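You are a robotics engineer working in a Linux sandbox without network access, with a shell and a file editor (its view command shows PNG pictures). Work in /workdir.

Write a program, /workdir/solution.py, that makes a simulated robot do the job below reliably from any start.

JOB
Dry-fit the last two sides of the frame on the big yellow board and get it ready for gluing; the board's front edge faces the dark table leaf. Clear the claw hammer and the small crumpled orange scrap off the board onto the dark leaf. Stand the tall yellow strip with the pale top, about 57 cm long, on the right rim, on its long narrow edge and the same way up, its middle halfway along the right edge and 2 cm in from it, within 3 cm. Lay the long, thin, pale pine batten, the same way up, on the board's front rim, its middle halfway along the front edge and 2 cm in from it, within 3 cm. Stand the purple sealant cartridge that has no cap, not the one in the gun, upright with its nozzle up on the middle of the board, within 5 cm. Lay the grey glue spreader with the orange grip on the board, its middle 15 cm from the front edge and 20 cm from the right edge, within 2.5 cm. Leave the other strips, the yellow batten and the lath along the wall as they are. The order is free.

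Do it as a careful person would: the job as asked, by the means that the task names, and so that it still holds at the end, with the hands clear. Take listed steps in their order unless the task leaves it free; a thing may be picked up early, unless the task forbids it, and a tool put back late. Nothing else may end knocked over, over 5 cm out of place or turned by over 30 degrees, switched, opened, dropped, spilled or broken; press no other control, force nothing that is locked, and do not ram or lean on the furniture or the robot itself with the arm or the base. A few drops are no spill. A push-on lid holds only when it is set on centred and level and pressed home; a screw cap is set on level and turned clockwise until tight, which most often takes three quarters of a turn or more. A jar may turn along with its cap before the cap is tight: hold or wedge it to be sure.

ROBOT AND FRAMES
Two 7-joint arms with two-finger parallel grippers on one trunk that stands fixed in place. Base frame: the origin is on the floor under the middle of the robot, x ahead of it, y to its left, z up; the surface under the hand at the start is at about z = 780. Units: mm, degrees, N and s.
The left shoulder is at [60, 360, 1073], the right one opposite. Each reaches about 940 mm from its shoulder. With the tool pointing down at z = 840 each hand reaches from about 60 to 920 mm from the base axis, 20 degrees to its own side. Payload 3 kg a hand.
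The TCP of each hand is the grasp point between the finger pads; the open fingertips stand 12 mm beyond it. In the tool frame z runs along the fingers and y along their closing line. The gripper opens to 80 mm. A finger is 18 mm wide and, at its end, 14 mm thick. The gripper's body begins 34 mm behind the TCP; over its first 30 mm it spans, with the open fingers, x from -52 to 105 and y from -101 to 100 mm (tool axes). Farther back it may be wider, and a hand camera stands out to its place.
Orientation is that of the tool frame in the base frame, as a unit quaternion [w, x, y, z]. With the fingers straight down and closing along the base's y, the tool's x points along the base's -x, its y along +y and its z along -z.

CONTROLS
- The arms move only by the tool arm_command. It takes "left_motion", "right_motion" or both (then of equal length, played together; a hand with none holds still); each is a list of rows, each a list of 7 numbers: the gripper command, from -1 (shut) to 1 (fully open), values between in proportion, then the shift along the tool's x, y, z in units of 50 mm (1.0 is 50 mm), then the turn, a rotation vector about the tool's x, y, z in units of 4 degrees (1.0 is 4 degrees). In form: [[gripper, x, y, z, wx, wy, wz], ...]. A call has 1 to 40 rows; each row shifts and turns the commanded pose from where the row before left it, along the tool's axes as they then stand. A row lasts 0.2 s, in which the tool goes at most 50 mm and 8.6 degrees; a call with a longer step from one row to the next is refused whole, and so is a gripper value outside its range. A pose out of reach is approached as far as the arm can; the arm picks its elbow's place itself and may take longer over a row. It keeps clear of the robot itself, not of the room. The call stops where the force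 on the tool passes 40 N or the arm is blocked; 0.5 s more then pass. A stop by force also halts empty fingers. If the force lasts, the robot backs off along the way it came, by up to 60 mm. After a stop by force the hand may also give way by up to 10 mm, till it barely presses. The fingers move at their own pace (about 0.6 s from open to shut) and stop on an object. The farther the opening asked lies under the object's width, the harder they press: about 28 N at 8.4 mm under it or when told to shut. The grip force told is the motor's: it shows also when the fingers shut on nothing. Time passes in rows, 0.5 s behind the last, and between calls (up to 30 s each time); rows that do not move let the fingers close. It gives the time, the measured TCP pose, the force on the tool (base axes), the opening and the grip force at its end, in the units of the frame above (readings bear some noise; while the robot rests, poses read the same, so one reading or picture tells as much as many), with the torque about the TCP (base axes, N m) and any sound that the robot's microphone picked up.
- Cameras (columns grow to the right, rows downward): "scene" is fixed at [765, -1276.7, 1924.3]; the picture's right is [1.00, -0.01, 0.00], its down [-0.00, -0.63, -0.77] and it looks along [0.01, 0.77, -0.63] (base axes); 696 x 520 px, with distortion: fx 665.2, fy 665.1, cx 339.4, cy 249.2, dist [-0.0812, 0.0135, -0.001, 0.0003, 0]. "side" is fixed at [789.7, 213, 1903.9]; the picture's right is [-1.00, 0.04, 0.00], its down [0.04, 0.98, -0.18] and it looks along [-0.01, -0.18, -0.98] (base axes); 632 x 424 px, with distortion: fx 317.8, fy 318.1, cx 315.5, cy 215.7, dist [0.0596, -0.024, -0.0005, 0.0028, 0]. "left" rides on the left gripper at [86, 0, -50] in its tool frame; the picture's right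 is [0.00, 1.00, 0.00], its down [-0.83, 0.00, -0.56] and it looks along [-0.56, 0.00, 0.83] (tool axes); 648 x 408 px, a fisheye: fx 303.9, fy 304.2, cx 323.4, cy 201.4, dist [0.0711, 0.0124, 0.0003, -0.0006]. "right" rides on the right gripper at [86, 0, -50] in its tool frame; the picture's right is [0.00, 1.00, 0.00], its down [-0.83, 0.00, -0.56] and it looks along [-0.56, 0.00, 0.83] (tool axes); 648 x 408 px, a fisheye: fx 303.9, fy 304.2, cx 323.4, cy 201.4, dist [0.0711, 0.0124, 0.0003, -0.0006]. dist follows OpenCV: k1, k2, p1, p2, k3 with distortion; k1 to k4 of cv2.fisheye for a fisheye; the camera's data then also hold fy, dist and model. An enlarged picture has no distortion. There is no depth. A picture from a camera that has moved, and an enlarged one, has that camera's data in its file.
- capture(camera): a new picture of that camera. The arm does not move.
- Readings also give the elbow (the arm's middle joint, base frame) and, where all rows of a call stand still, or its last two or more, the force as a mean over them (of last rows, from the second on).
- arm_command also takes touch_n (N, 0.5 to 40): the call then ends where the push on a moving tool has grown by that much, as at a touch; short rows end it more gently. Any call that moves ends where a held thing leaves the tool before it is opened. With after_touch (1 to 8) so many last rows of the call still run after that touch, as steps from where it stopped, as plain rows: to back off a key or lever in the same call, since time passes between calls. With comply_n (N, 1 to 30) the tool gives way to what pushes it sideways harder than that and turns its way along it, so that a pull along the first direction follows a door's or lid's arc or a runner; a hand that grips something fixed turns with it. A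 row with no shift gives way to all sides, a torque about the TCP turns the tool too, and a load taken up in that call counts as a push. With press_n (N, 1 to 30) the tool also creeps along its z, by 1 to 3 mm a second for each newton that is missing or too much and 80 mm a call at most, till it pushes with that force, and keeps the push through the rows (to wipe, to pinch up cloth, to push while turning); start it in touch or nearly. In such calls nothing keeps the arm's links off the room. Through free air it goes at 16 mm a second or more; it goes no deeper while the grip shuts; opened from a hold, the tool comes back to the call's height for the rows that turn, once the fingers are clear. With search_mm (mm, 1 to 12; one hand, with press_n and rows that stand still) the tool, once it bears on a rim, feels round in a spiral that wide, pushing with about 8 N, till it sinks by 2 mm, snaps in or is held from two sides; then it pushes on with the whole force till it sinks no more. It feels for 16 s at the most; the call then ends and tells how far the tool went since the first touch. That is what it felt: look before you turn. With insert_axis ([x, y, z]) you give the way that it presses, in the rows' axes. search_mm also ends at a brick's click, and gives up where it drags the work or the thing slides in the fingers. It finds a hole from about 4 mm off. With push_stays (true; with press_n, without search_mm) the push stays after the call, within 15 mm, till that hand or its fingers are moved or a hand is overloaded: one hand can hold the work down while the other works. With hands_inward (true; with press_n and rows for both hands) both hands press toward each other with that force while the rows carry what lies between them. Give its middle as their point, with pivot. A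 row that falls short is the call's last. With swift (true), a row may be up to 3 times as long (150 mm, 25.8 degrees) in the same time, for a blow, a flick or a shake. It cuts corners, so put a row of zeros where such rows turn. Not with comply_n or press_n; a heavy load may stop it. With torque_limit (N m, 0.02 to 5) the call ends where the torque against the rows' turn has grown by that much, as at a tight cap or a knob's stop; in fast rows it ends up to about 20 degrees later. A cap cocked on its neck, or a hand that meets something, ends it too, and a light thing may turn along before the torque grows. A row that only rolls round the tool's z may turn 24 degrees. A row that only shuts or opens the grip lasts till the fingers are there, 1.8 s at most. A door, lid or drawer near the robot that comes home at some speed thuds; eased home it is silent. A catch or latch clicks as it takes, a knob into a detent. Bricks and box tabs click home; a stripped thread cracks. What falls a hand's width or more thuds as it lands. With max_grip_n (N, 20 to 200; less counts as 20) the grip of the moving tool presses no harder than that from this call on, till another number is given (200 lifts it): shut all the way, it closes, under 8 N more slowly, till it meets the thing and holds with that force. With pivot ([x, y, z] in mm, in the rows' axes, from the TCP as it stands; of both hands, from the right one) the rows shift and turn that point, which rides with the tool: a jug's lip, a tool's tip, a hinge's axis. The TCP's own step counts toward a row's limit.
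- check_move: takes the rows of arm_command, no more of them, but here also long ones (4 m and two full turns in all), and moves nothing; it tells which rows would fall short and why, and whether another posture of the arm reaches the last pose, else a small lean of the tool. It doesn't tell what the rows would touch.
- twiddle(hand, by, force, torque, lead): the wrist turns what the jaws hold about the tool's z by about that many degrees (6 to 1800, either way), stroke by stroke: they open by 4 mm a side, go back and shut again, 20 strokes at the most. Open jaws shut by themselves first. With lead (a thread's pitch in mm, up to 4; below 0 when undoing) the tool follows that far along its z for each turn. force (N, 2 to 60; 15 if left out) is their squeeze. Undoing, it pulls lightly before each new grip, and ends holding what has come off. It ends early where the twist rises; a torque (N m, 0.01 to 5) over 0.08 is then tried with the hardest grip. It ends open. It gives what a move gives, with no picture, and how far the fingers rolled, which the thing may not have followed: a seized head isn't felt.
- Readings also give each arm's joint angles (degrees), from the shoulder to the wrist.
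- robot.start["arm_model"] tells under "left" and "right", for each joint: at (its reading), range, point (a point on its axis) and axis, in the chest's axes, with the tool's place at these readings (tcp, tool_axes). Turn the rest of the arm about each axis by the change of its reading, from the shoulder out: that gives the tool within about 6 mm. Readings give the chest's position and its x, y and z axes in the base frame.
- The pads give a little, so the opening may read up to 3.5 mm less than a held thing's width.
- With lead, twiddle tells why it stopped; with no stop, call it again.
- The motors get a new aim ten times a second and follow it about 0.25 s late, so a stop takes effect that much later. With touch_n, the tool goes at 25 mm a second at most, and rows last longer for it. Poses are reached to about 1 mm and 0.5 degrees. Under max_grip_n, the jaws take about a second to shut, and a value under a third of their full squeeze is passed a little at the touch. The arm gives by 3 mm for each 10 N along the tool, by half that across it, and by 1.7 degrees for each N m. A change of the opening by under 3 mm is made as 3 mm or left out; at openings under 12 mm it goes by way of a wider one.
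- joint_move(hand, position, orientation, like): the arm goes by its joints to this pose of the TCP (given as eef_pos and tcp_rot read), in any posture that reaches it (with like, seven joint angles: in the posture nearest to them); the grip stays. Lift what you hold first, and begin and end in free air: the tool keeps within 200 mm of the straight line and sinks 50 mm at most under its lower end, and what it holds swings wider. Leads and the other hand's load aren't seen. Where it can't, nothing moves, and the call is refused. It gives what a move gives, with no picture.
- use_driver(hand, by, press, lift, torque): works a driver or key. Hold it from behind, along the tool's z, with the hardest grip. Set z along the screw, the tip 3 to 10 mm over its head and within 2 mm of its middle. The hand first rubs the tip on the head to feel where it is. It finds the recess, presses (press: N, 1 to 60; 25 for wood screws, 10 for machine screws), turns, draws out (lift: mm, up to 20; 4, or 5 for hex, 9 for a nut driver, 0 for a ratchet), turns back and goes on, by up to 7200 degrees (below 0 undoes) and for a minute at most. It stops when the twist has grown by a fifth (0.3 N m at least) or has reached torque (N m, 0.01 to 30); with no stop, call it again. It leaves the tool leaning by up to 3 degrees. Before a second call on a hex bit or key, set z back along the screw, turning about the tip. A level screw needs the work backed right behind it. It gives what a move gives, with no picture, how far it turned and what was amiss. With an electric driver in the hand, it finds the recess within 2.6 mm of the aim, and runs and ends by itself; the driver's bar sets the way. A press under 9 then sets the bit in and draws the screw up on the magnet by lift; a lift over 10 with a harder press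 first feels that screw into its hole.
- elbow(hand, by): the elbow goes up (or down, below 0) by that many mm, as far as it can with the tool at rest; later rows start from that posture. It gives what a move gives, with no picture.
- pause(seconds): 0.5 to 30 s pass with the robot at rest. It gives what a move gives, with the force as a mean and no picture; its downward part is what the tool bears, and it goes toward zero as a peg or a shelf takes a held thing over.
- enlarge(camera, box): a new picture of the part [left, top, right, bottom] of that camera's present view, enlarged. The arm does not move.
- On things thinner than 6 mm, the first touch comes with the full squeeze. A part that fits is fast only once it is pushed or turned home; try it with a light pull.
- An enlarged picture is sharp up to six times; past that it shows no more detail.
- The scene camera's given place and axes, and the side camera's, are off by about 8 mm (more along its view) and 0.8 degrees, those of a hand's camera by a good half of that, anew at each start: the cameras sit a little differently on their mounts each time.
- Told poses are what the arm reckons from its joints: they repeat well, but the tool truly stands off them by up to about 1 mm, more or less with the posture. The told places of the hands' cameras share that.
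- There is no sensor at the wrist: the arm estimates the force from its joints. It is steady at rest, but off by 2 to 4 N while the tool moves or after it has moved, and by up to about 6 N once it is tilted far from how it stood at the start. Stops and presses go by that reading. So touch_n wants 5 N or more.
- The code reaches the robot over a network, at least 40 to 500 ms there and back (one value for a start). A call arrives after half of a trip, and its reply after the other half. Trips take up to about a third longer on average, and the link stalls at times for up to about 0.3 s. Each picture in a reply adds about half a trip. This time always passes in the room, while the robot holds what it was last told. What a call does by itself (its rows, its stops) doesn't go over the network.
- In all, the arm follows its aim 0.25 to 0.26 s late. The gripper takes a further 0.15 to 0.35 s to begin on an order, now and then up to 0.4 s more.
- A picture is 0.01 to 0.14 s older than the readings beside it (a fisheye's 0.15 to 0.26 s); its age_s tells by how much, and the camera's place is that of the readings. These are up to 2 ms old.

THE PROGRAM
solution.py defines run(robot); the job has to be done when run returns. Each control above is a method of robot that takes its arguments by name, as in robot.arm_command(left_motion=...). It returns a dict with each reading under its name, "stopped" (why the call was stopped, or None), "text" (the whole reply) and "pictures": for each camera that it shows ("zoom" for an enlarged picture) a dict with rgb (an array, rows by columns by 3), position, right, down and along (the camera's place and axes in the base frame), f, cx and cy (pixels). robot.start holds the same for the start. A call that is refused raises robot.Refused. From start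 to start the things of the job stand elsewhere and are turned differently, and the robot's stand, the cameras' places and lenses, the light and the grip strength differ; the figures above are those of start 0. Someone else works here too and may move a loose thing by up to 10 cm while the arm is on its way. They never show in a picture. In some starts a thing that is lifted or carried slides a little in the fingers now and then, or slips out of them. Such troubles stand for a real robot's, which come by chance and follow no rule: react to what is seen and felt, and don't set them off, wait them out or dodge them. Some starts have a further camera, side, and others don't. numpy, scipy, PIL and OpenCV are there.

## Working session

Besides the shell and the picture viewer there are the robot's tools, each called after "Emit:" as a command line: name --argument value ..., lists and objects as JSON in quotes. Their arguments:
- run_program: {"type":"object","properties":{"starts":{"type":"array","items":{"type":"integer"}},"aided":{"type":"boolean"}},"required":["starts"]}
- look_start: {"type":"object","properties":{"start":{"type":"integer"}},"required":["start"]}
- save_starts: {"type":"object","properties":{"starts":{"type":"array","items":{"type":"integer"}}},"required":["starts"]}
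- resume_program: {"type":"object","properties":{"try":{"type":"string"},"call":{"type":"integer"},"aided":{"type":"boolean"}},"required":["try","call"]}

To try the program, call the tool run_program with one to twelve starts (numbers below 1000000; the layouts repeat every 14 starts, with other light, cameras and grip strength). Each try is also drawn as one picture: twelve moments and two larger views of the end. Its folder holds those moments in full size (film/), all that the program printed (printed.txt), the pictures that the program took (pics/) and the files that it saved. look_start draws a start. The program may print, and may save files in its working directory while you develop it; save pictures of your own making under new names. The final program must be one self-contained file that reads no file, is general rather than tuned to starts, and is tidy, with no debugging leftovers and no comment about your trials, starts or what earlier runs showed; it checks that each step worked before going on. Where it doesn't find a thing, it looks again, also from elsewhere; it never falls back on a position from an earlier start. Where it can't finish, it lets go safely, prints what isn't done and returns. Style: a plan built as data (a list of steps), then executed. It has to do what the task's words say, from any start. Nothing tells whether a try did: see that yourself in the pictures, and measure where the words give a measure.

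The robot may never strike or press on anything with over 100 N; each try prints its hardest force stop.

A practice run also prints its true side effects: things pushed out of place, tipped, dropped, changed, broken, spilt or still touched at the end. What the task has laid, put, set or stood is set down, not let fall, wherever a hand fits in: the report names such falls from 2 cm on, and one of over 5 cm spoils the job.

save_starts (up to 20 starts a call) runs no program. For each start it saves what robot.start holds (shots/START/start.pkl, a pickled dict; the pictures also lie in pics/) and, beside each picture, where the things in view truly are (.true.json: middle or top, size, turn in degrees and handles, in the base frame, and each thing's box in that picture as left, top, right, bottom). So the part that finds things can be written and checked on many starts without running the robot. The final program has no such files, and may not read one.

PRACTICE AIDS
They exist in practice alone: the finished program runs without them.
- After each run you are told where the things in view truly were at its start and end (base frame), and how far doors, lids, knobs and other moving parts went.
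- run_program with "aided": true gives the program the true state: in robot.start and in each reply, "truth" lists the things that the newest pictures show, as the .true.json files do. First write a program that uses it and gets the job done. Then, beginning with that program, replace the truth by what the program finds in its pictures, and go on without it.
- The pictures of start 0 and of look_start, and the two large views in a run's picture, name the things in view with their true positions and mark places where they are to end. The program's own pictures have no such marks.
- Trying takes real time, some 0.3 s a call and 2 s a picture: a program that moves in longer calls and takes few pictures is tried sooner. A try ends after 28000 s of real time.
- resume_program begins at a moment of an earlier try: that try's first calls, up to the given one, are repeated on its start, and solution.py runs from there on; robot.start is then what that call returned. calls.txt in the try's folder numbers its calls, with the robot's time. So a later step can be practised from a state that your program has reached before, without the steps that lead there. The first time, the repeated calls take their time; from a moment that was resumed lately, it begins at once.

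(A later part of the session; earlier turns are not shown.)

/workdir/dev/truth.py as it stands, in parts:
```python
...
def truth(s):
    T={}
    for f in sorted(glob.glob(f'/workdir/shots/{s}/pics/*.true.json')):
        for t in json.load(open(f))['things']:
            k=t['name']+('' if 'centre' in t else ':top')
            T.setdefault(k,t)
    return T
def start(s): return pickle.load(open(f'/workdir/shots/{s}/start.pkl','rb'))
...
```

View /workdir/view/m_scene0.png

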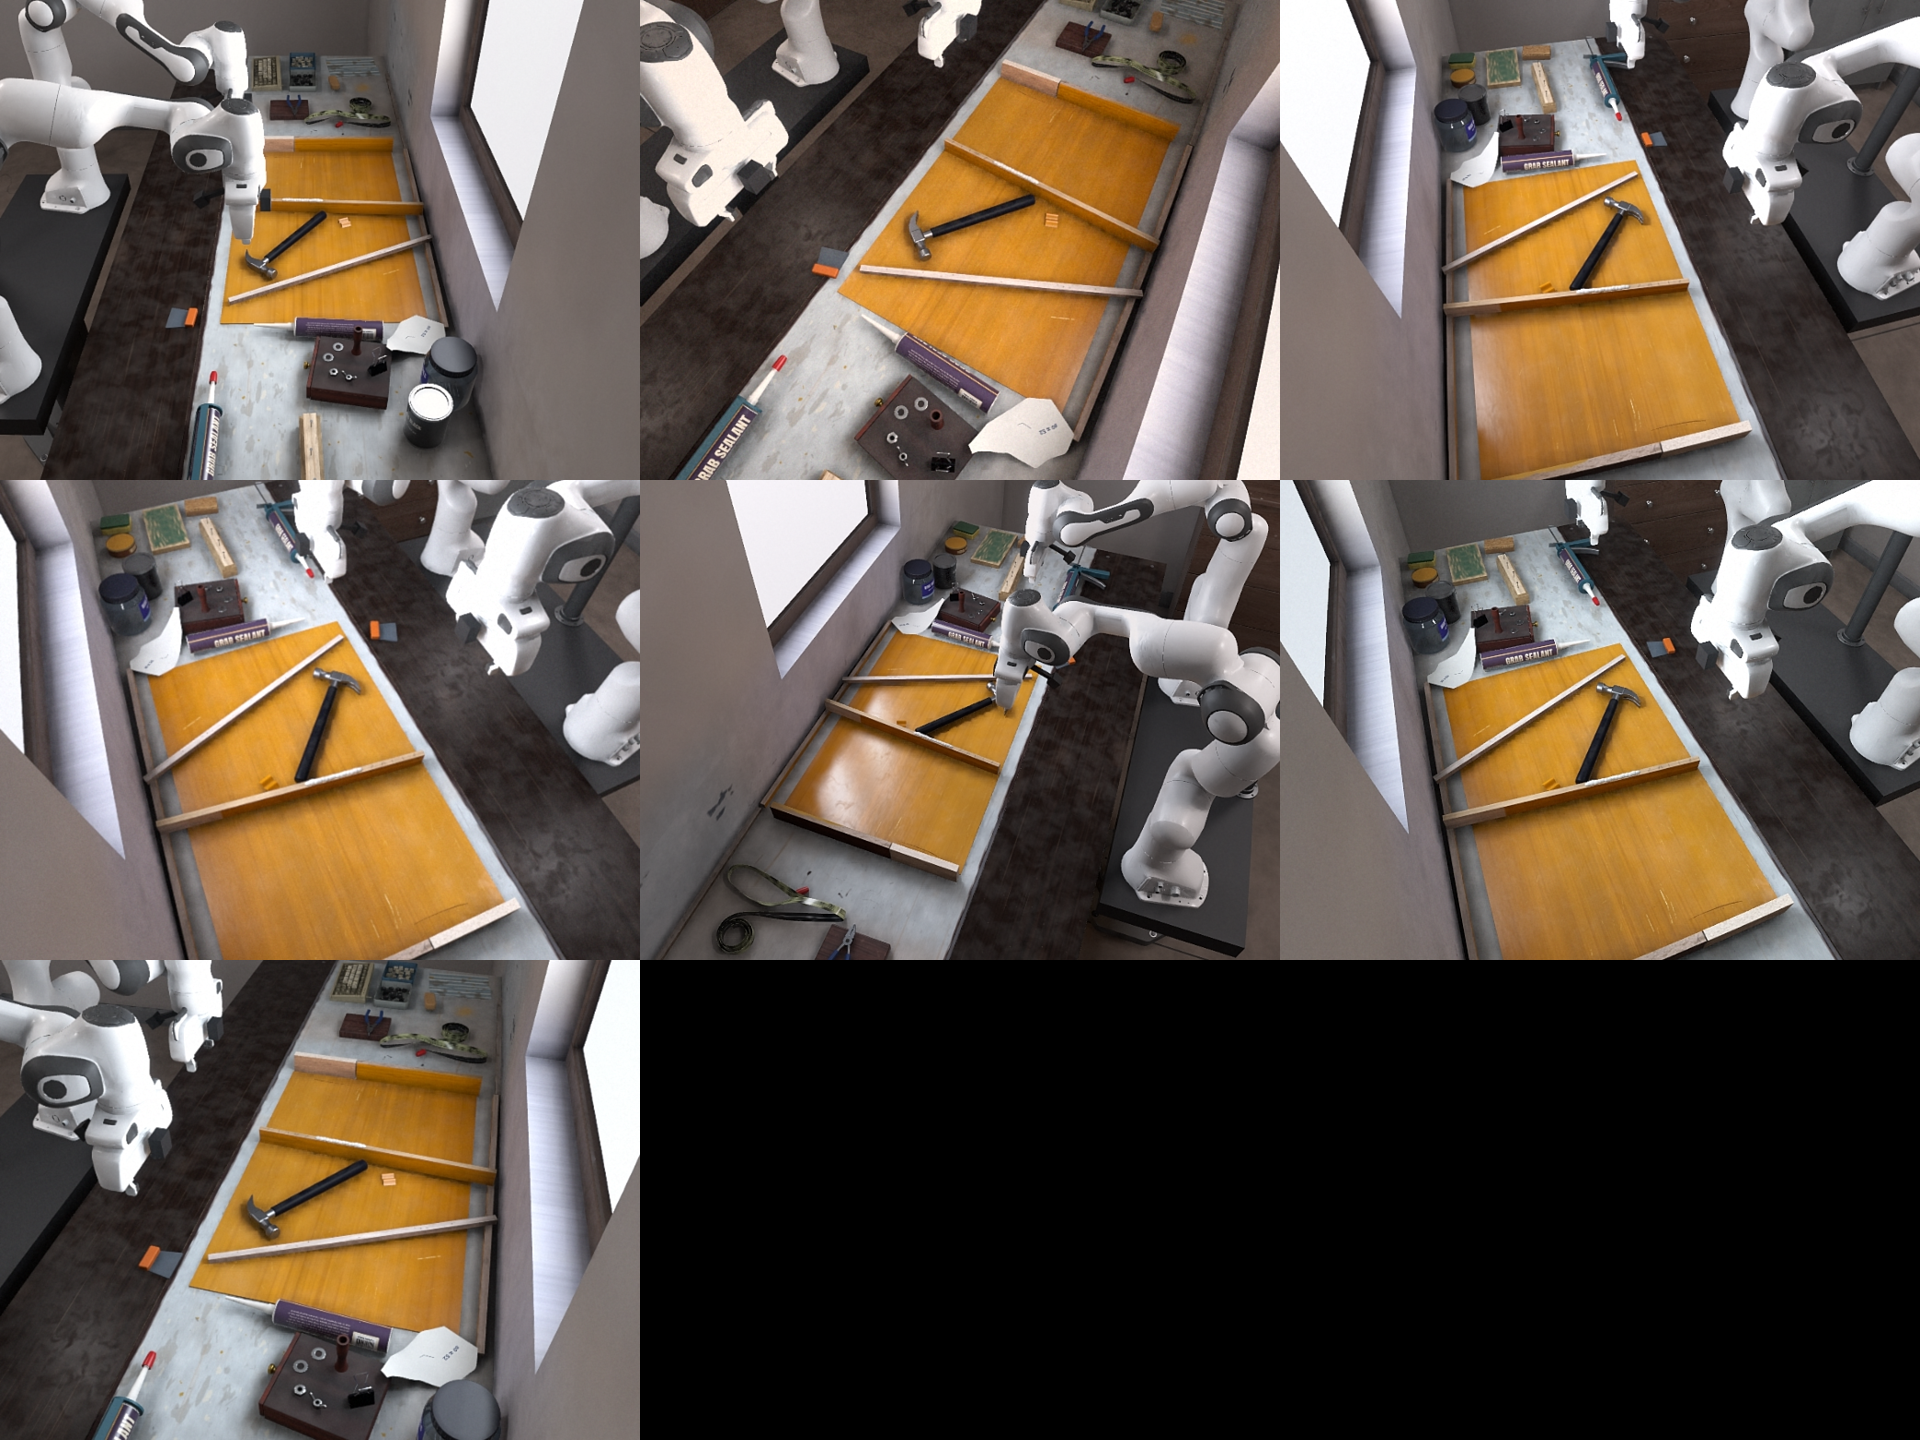

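View /workdir/view/m_scene1.png

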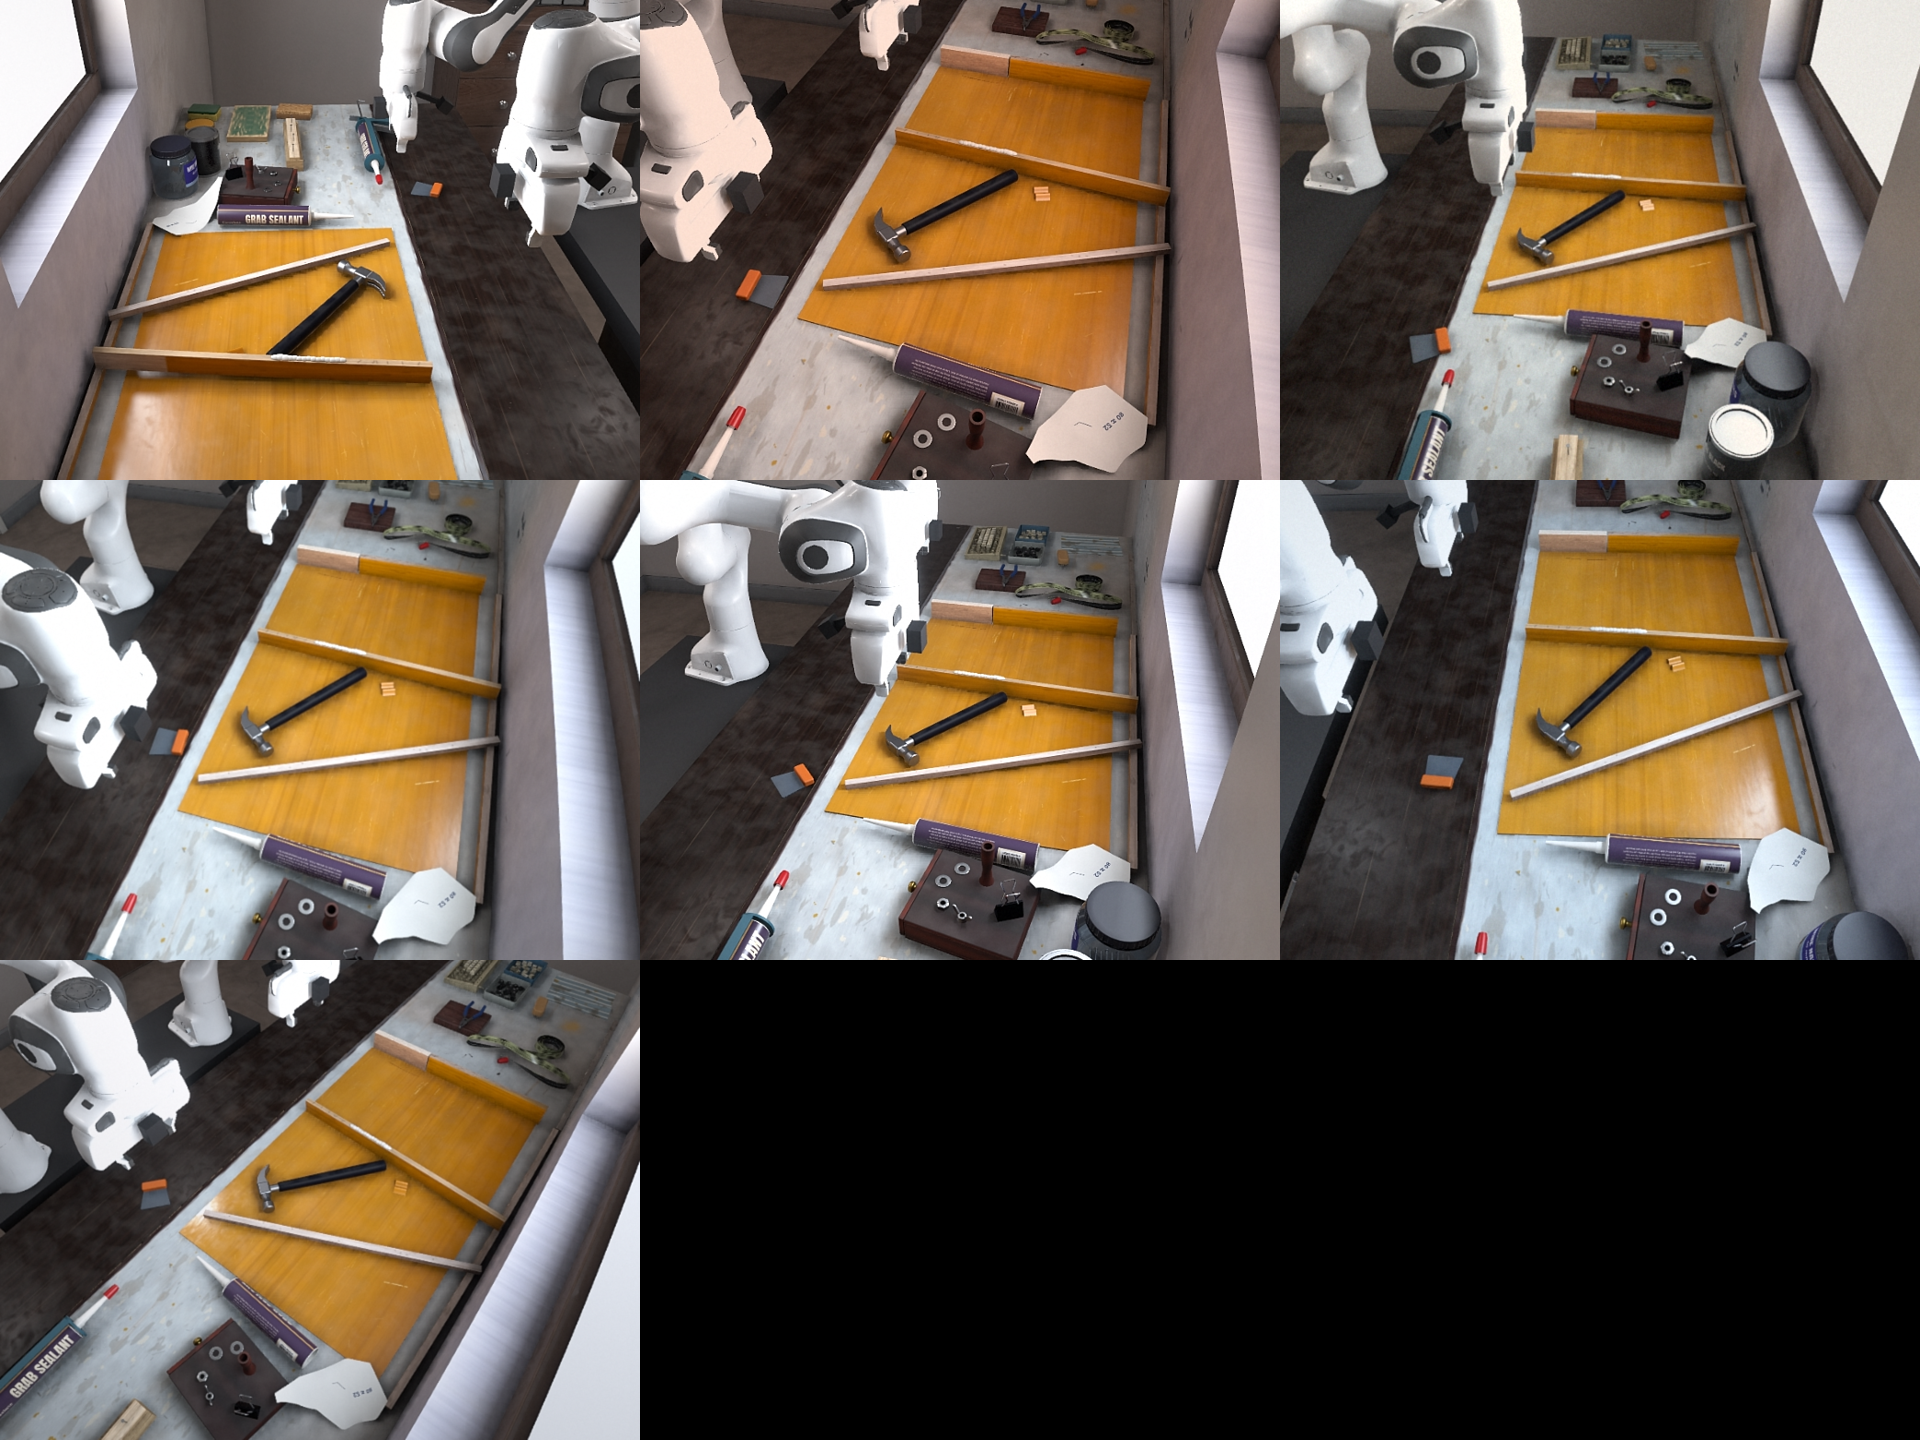

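View /workdir/view/m_right0.png

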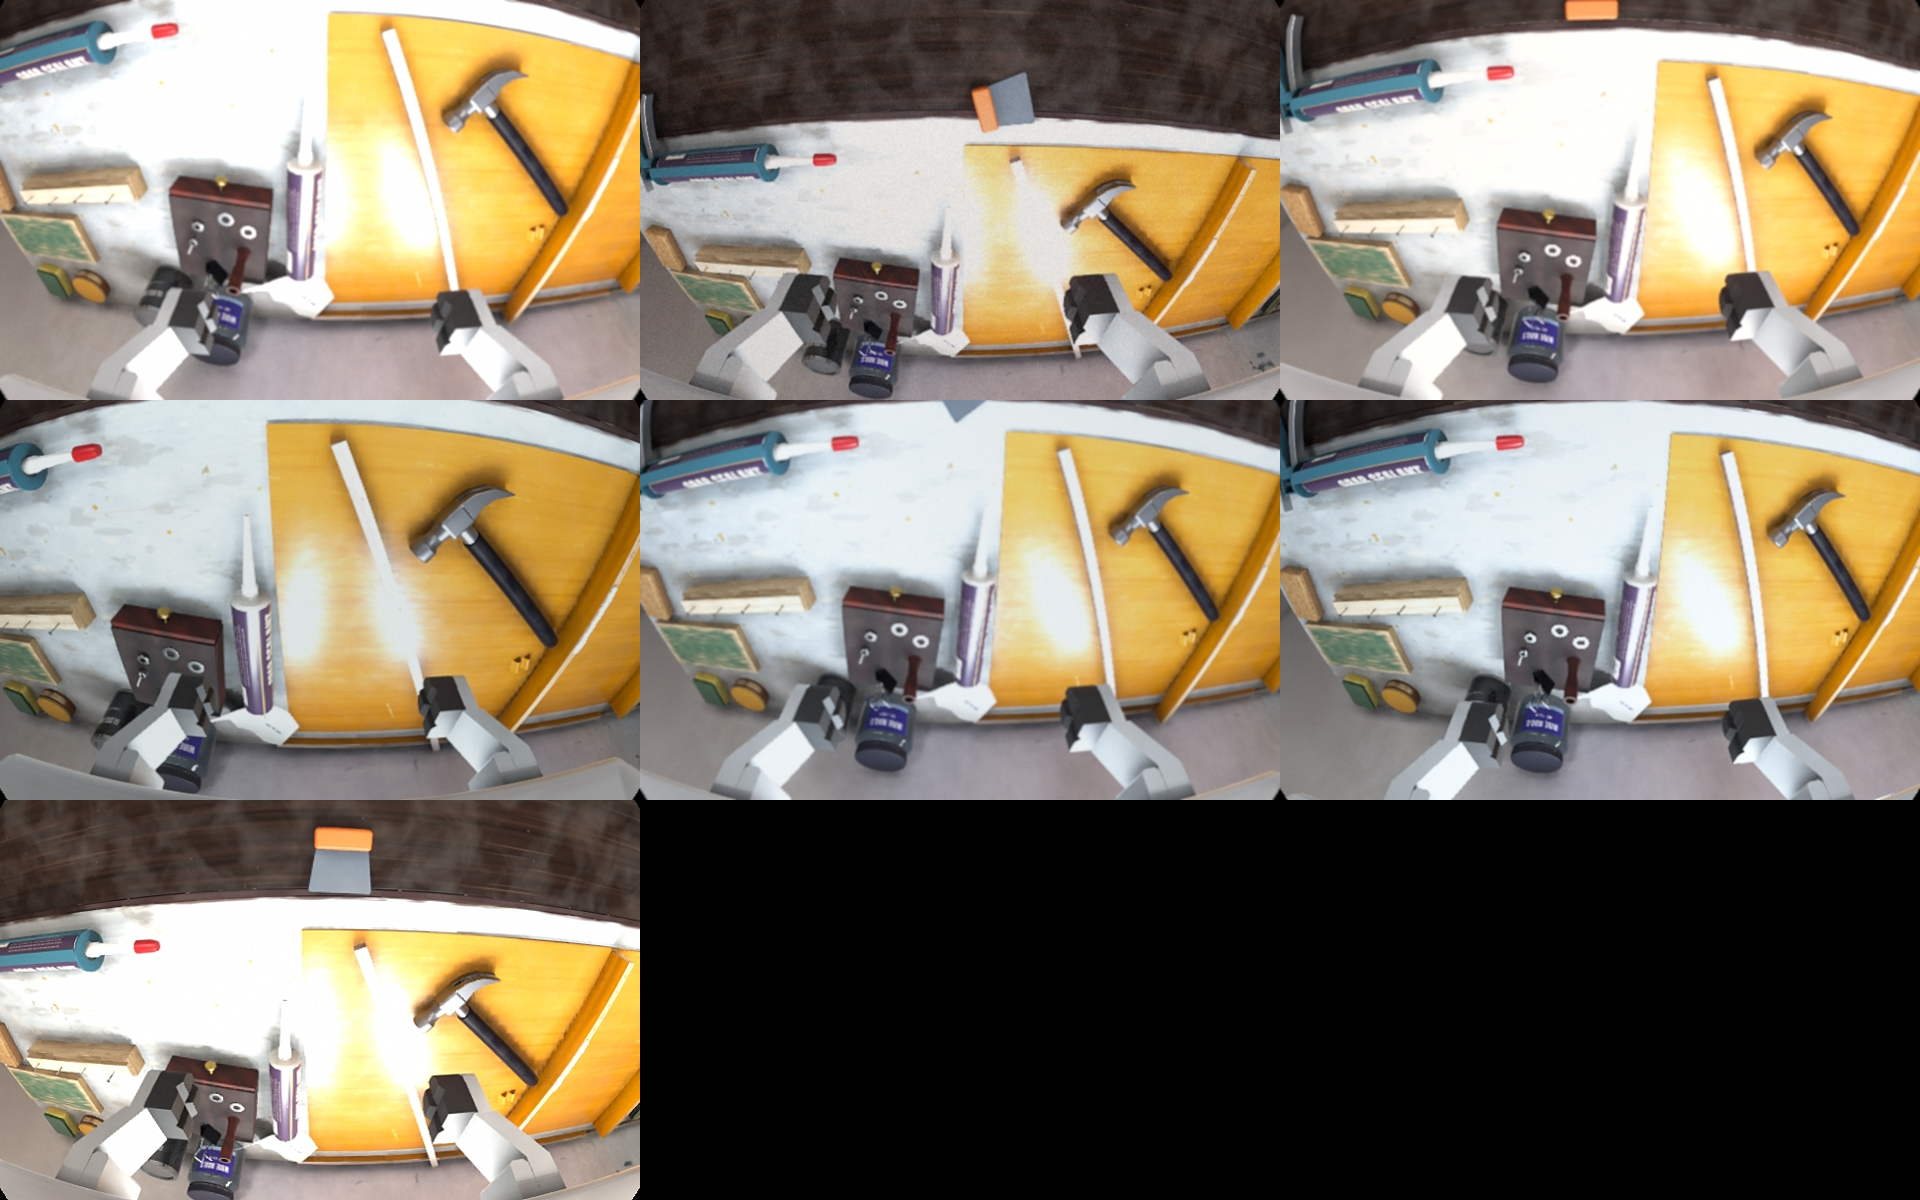

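Emit:
save_starts --starts '[14,15,16,17,18,19,20,21,22,23,24,25,26,27,1000,1001,50003,77777,123456,999999]'

```text
shots/14: start.pkl, pics/000_scene.true.json, pics/000_right.true.json, pics/000_left.true.json, pics/000_side.true.json
shots/15: start.pkl, pics/000_scene.true.json, pics/000_right.true.json, pics/000_left.true.json, pics/000_side.true.json
shots/16: start.pkl, pics/000_scene.true.json, pics/000_right.true.json, pics/000_left.true.json, pics/000_side.true.json
shots/17: start.pkl, pics/000_scene.true.json, pics/000_right.true.json, pics/000_left.true.json, pics/000_side.true.json
shots/18: start.pkl, pics/000_scene.true.json, pics/000_right.true.json, pics/000_left.true.json, pics/000_side.true.json
shots/19: start.pkl, pics/000_scene.true.json, pics/000_right.true.json, pics/000_left.true.json, pics/000_side.true.json
shots/20: start.pkl, pics/000_scene.true.json, pics/000_right.true.json, pics/000_left.true.json, pics/000_side.true.json
shots/21: start.pkl, pics/000_scene.true.json, pics/000_right.true.json, pics/000_left.true.json, pics/000_side.true.json
shots/22: start.pkl, pics/000_scene.true.json, pics/000_right.true.json, pics/000_left.true.json, pics/000_side.true.json
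shots/23: start.pkl, pics/000_scene.true.json, pics/000_right.true.json, pics/000_left.true.json, pics/000_side.true.json
shots/24: start.pkl, pics/000_scene.true.json, pics/000_right.true.json, pics/000_left.true.json, pics/000_side.true.json
shots/25: start.pkl, pics/000_scene.true.json, pics/000_right.true.json, pics/000_left.true.json, pics/000_side.true.json
shots/26: start.pkl, pics/000_scene.true.json, pics/000_right.true.json, pics/000_left.true.json, pics/000_side.true.json
shots/27: start.pkl, pics/000_scene.true.json, pics/000_right.true.json, pics/000_left.true.json, pics/000_side.true.json
shots/1000: start.pkl, pics/000_scene.true.json, pics/000_right.true.json, pics/000_left.true.json, pics/000_side.true.json
shots/1001: start.pkl, pics/000_scene.true.json, pics/000_right.true.json, pics/000_left.true.json, pics/000_side.true.json
shots/50003: start.pkl, pics/000_scene.true.json, pics/000_right.true.json, pics/000_left.true.json, pics/000_side.true.json
shots/77777: start.pkl, pics/000_scene.true.json, pics/000_right.true.json, pics/000_left.true.json, pics/000_side.true.json
shots/123456: start.pkl, pics/000_scene.true.json, pics/000_right.true.json, pics/000_left.true.json, pics/000_side.true.json
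shots/999999: start.pkl, pics/000_scene.true.json, pics/000_right.true.json, pics/000_left.true.json, pics/000_side.true.json
```

```bash
cd /workdir; cat > dev/t2.py <<'E'
import sys; sys.path.insert(0,'dev')
from truth import *
import os, numpy as np
for s in sorted(map(int,os.listdir('shots'))):
    T=truth(s); b=np.array(T['yellow board:top']['top']) if 'yellow board:top' in T else None
    S=start(s)
    out=[s,s%14,b.tolist() if b is not None else None, T['yellow board:top']['yaw']]
    for n in ['claw hammer','creased film scrap','yellow frame strip','thin pine batten','sealant cartridge','plastic glue spreader']:
        t=T.get(n)
        out.append(((np.array(t['centre'])-b)[:2].astype(int).tolist(),t.get('yaw')) if t else None)
    print(*out, list(S['pictures'])[3:], S['pictures']['scene']['position'], S['pictures']['scene']['rgb'].shape[:2])
import json
allT={}
for s in sorted(map(int,os.listdir('shots'))):
    T=truth(s); b=np.array(T['yellow board:top']['top'])
    for k,t in T.items():
        if k not in allT:
            allT[k]=1; print(s,k,(np.array(t.get('centre',t.get('top')))-[b[0],b[1],0]).tolist(),{a:v for a,v in t.items() if a not in('name','centre','top','box')})
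E
python3 dev/t2.py
```

```text
0 0 [822.0, 161.0, 784.0] -90.0 ([-89, -94], -129.0) ([73, -1], None) ([27, 47], 176.0) ([37, -214], -157.0) ([-17, -434], -94.0) ([-359, -382], -95.0) ['side'] [  765.  -1276.7  1924.3] (520, 696)
1 1 [873.0, 160.0, 784.0] -90.0 ([-90, -93], -129.0) ([72, 0], None) ([26, 48], 176.0) ([36, -213], -157.0) ([-18, -433], -94.0) ([-319, -351], -165.0) ['side'] [1027.3 -464.1 1673.9] (520, 696)
2 2 [823.0, 260.0, 784.0] -90.0 ([-90, -93], -129.0) ([72, 0], None) ([26, 48], 176.0) ([36, -213], -157.0) ([-18, -433], -94.0) ([-346, -479], -90.0) ['side'] [ 911.1  848.1 1710.1] (520, 696)
3 3 [773.0, 210.0, 784.0] -90.0 ([-90, -93], -129.0) ([72, 0], None) ([26, 48], 176.0) ([36, -213], -157.0) ([-18, -433], -94.0) ([-363, -318], -114.0) ['side'] [ 948.6  674.7 1730.6] (520, 696)
4 4 [773.0, 160.0, 784.0] -90.0 ([-90, -93], -129.0) ([72, 0], None) ([26, 48], 176.0) ([36, -213], -157.0) ([-18, -433], -94.0) ([-319, -453], 128.0) ['side'] [ 281.9 1243.6 2181.7] (520, 696)
5 5 [823.0, 210.0, 784.0] -90.0 ([-90, -93], -129.0) ([72, 0], None) ([26, 48], 176.0) ([36, -213], -157.0) ([-18, -433], -94.0) ([-366, -338], 80.0) ['side'] [ 999.4  755.  1666.8] (520, 696)
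6 6 [823.0, 260.0, 784.0] -90.0 ([-90, -93], -129.0) ([72, 0], None) ([26, 48], 176.0) ([36, -213], -157.0) ([-18, -433], -94.0) ([-341, -356], 88.0) ['side'] [ 974.6 -808.7 1721.3] (520, 696)
7 7 [872.0, 261.0, 784.0] -90.0 ([-89, -94], -129.0) ([73, -1], None) ([27, 47], 176.0) ([37, -214], -157.0) ([-17, -434], -94.0) ([-379, -574], 67.0) ['side'] [ 838.4 1020.5 1564.9] (520, 696)
8 8 [823.0, 210.0, 784.0] -90.0 ([-90, -93], -129.0) ([72, 0], None) ([26, 48], 176.0) ([36, -213], -157.0) ([-18, -433], -94.0) ([-347, -364], 95.0) ['side'] [ 932.7 -579.8 1513.4] (520, 696)
9 9 [773.0, 210.0, 784.0] -90.0 ([-90, -93], -129.0) ([72, 0], None) ([26, 48], 176.0) ([36, -213], -157.0) ([-18, -433], -94.0) ([-319, -491], -67.0) ['side'] [  804.3 -1029.2  1606.2] (520, 696)
10 10 [773.0, 160.0, 784.0] -90.0 ([-90, -93], -129.0) ([72, 0], None) ([26, 48], 176.0) ([36, -213], -157.0) ([-18, -433], -94.0) ([-344, -262], -81.0) ['side'] [ 865.5 -554.1 1607.5] (520, 696)
11 11 [772.0, 261.0, 784.0] -90.0 ([-89, -94], -129.0) ([73, -1], None) ([27, 47], 176.0) ([37, -214], -157.0) ([-17, -434], -94.0) ([-355, -336], -44.0) ['side'] [ 934.9 -885.9 1600.5] (520, 696)
12 12 [822.0, 261.0, 784.0] -90.0 ([-89, -94], -129.0) ([73, -1], None) ([27, 47], 176.0) ([37, -214], -157.0) ([-17, -434], -94.0) ([-382, -283], 176.0) ['side'] [ 733.3 -487.2 1589.7] (520, 696)
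13 13 [823.0, 160.0, 784.0] -90.0 ([-90, -93], -129.0) ([72, 0], None) ([26, 48], 176.0) ([36, -213], -157.0) ([-18, -433], -94.0) ([-382, -364], 49.0) ['side'] [1099.7 -448.7 1653.6] (520, 696)
14 0 [823.0, 160.0, 784.0] -90.0 ([-90, -93], -129.0) ([72, 0], None) ([26, 48], 176.0) ([36, -213], -157.0) ([-18, -433], -94.0) ([-360, -382], -95.0) ['side'] [ 876.8 -605.2 1558.6] (520, 696)
15 1 [873.0, 160.0, 784.0] -90.0 ([-90, -93], -129.0) ([72, 0], None) ([26, 48], 176.0) ([36, -213], -157.0) ([-18, -433], -94.0) ([-319, -351], -165.0) ['side'] [  804.7 -1003.   1610.2] (520, 696)
16 2 [823.0, 260.0, 784.0] -90.0 ([-90, -93], -129.0) ([72, 0], None) ([26, 48], 176.0) ([36, -213], -157.0) ([-18, -433], -94.0) ([-346, -479], -90.0) ['side'] [ 853.8 -660.6 1458.5] (520, 696)
17 3 [773.0, 210.0, 784.0] -90.0 ([-90, -93], -129.0) ([72, 0], None) ([26, 48], 176.0) ([36, -213], -157.0) ([-18, -433], -94.0) ([-363, -318], -114.0) ['side'] [ 968.5 -409.4 1664. ] (520, 696)
18 4 [773.0, 160.0, 784.0] -90.0 ([-90, -93], -129.0) ([72, 0], None) ([26, 48], 176.0) ([36, -213], -157.0) ([-18, -433], -94.0) ([-319, -453], 128.0) ['side'] [ 674.3 -683.9 1521. ] (520, 696)
19 5 [823.0, 210.0, 784.0] -90.0 ([-90, -93], -129.0) ([72, 0], None) ([26, 48], 176.0) ([36, -213], -157.0) ([-18, -433], -94.0) ([-366, -338], 80.0) ['side'] [1100.1 -374.7 1657.4] (520, 696)
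20 6 [822.0, 261.0, 784.0] -90.0 ([-89, -94], -129.0) ([73, -1], None) ([27, 47], 176.0) ([37, -214], -157.0) ([-17, -434], -94.0) ([-340, -357], 88.0) ['side'] [1018.7 -264.7 1732.1] (520, 696)
21 7 [873.0, 260.0, 784.0] -90.0 ([-90, -93], -129.0) ([72, 0], None) ([26, 48], 176.0) ([36, -213], -157.0) ([-18, -433], -94.0) ([-380, -573], 67.0) ['side'] [1075.6  814.7 1741.1] (520, 696)
22 8 [822.0, 211.0, 784.0] -90.0 ([-89, -94], -129.0) ([73, -1], None) ([27, 47], 176.0) ([37, -214], -157.0) ([-17, -434], -94.0) ([-346, -364], 95.0) ['side'] [1023.2  831.2 1593.8] (520, 696)
23 9 [773.0, 210.0, 784.0] -90.0 ([-90, -93], -129.0) ([72, 0], None) ([26, 48], 176.0) ([36, -213], -157.0) ([-18, -433], -94.0) ([-319, -491], -67.0) ['side'] [  434.9 -1320.2  1863.2] (520, 696)
24 10 [773.0, 160.0, 784.0] -90.0 ([-90, -93], -129.0) ([72, 0], None) ([26, 48], 176.0) ([36, -213], -157.0) ([-18, -433], -94.0) ([-344, -262], -81.0) ['side'] [ 787.5  777.2 1645. ] (520, 696)
25 11 [773.0, 260.0, 784.0] -90.0 ([-90, -93], -129.0) ([72, 0], None) ([26, 48], 176.0) ([36, -213], -157.0) ([-18, -433], -94.0) ([-356, -335], -44.0) ['side'] [ 205.8  809.9 1512.4] (520, 696)
26 12 [822.0, 261.0, 784.0] -90.0 ([-89, -94], -129.0) ([73, -1], None) ([27, 47], 176.0) ([37, -214], -157.0) ([-17, -434], -94.0) ([-382, -283], 176.0) ['side'] [ 929.6 -504.9 1546.2] (520, 696)
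27 13 [823.0, 160.0, 784.0] -90.0 ([-90, -93], -129.0) ([72, 0], None) ([26, 48], 176.0) ([36, -213], -157.0) ([-18, -433], -94.0) ([-382, -364], 49.0) ['side'] [1010.3 -640.9 1487.5] (520, 696)
1000 6 [822.0, 261.0, 784.0] -90.0 ([-89, -94], -129.0) ([73, -1], None) ([27, 47], 176.0) ([37, -214], -157.0) ([-17, -434], -94.0) ([-340, -357], 88.0) ['side'] [ 922.2  932.  1572.6] (520, 696)
1001 7 [873.0, 260.0, 784.0] -90.0 ([-90, -93], -129.0) ([72, 0], None) ([26, 48], 176.0) ([36, -213], -157.0) ([-18, -433], -94.0) ([-380, -573], 67.0) ['side'] [ 404.4 -344.  1803.1] (520, 696)
50003 9 [773.0, 210.0, 784.0] -90.0 ([-90, -93], -129.0) ([72, 0], None) ([26, 48], 176.0) ([36, -213], -157.0) ([-18, -433], -94.0) ([-319, -491], -67.0) ['side'] [ 163.1  822.4 1427.8] (520, 696)
77777 7 [873.0, 260.0, 784.0] -90.0 ([-90, -93], -129.0) ([72, 0], None) ([26, 48], 176.0) ([36, -213], -157.0) ([-18, -433], -94.0) ([-380, -573], 67.0) ['side'] [1066.9 -495.5 1758.5] (520, 696)
123456 4 [773.0, 160.0, 784.0] -90.0 ([-90, -93], -129.0) ([72, 0], None) ([26, 48], 176.0) ([36, -213], -157.0) ([-18, -433], -94.0) ([-319, -453], 128.0) ['side'] [ 863.3  789.  1637.1] (520, 696)
999999 7 [873.0, 260.0, 784.0] -90.0 ([-90, -93], -129.0) ([72, 0], None) ([26, 48], 176.0) ([36, -213], -157.0) ([-18, -433], -94.0) ([-380, -573], 67.0) ['side'] [1065.4 -404.9 1824. ] (520, 696)
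0 claw hammer [-89.0, -94.0, 798.0] {'size': [310.0, 124.0, 28.0], 'yaw': -129.0, 'tilt': 1, 'foot_top_z': [781.0, 814.0]}
0 dark table leaf:top [-443.0, 39.0, 780.0] {'size': [2240.0, 257.0], 'yaw': -90.0}
0 creased film scrap [73.0, -1.0, 789.0] {'corners': [[915.0, 147.0, 784.0], [902.0, 183.0, 784.0], [875.0, 173.0, 784.0], [888.0, 137.0, 784.0]], 'top_z': 794.0, 'own_corners': [[875.0, 173.0, 784.0], [888.0, 137.0, 784.0], [915.0, 147.0, 784.0], [902.0, 183.0, 784.0]], 'lies_open': 0.82}
0 yellow frame strip [27.0, 47.0, 810.0] {'size': [570.0, 13.0, 40.0], 'yaw': 176.0, 'tilt': 1, 'foot_top_z': [784.0, 836.0]}
0 right rim strip on the yellow board:top [0.0, -379.0, 784.0] {'size': [40.0, 520.0], 'yaw': -90.0}
0 thin pine batten [37.0, -214.0, 797.0] {'size': [610.0, 15.0, 14.0], 'yaw': -157.0, 'tilt': 1, 'foot_top_z': [784.0, 810.0]}
0 front rim on the yellow board:top [-239.0, 0.0, 784.0] {'size': [800.0, 40.0], 'yaw': -90.0}
0 sealant cartridge [-17.0, -434.0, 803.0] {'size': [47.0, 47.0, 315.0], 'yaw': -94.0, 'tilt': 90, 'foot_top_z': [774.0, 831.0]}
0 yellow board:top [0.0, 0.0, 784.0] {'size': [760.0, 490.0], 'yaw': -90.0}
0 plastic glue spreader [-359.0, -382.0, 787.0] {'size': [69.0, 70.0, 14.0], 'yaw': -95.0, 'tilt': 0, 'foot_top_z': [780.0, 794.0]}
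0 red nozzle cap [-256.0, -585.0, 808.0] {'size': [17.0, 17.0, 31.0], 'yaw': -180.0, 'tilt': 90, 'foot_top_z': [798.0, 818.0]}
0 washer [3.0, -546.0, 827.0] {'size': [24.0, 24.0, 3.0], 'yaw': -90.0, 'tilt': 0, 'foot_top_z': [826.0, 829.0]}
0 nut [13.0, -591.0, 830.0] {'size': [19.0, 16.0, 8.0], 'yaw': -70.0, 'tilt': 0, 'foot_top_z': [826.0, 834.0]}
0 yellow board [0.0, 0.0, 782.0] {'size': [801.0, 523.0, 4.0], 'yaw': -90.0, 'tilt': 0, 'foot_top_z': [780.0, 784.0]}
0 short chipboard strip [-169.0, 412.0, 808.0] {'size': [178.0, 19.0, 56.0], 'yaw': 180.0, 'tilt': 0, 'foot_top_z': [780.0, 836.0]}
2 wing nut [45.0, -606.0, 836.0] {'size': [38.0, 12.0, 19.0], 'yaw': -30.0, 'tilt': 0, 'foot_top_z': [826.0, 845.0]}
2 desk stand drawer [27.0, -562.0, 798.0] {'handles': [[773.0, -288.0, 804.0]], 'moves': 'slides', 'axis': [-0.98, 0.17, 0.0], 'now': 0.0, 'shut_open': [0.0, 100.0]}
8 loaded sealant cartridge [-256.0, -736.0, 808.0] {'size': [47.0, 47.0, 315.0], 'yaw': -180.0, 'tilt': 90, 'foot_top_z': [780.0, 836.0]}
11 left clip handle [109.0, -575.0, 872.0] {'moves': 'turns', 'axis': [-0.91, -0.42, 0.0], 'pivot': [883.0, -319.0, 851.0], 'now': 0.0, 'shut_open': [0.0, 142.0]}
```

Emit:
look_start --start 7

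```text
time_s: 0.0
left_eef_pos: [511.3, 319.8, 1099.3]
left_tcp_rot: [0.001, 0.0, 1.0, 0.0]
left_contact_force: [0.0, 0.0, 0.0]
left_ft_torque: [0.0, 0.0, 0.0]
left_width: 80.0
left_grip_force: 0.0
left_joint angles: [-0.1, -17.6, 4.8, 133.3, 1.6, 64.1, 3.8]
left_elbow: [42.6, 353.1, 1398.9]
right_eef_pos: [617.3, -123.6, 1023.6]
right_tcp_rot: [0.0, 0.0, 1.0, 0.0]
right_contact_force: [0.0, 0.0, 0.0]
right_ft_torque: [0.0, 0.0, 0.0]
right_width: 80.0
right_grip_force: 0.2
right_joint angles: [17.4, 12.4, 5.9, 109.7, -1.5, 58.1, 24.0]
right_elbow: [199.1, -307.9, 1364.0]
chest position: [-0.1, -0.0, 1073.1]
chest axes: [[1.0, 0.0, 0.0], [0.0, 1.0, 0.0], [0.0, 0.0, 1.0]]
pictures: runs/003_start7/pics/000_scene.png, runs/003_start7/pics/000_right.png, runs/003_start7/pics/000_left.png, runs/003_start7/pics/000_side.png
```

```bash
cd /workdir; python3 - <<'E'
from PIL import Image
im=Image.open('shots/8/pics/000_scene.png'); im.resize((696*2+200,int(520*(696*2+200)/696)),Image.LANCZOS).save('view/a.png')
im=Image.open('shots/7/pics/000_scene.png'); im.resize((696*2+200,int(520*(696*2+200)/696)),Image.LANCZOS).save('view/b.png')
E
```

```text
(no output)
```

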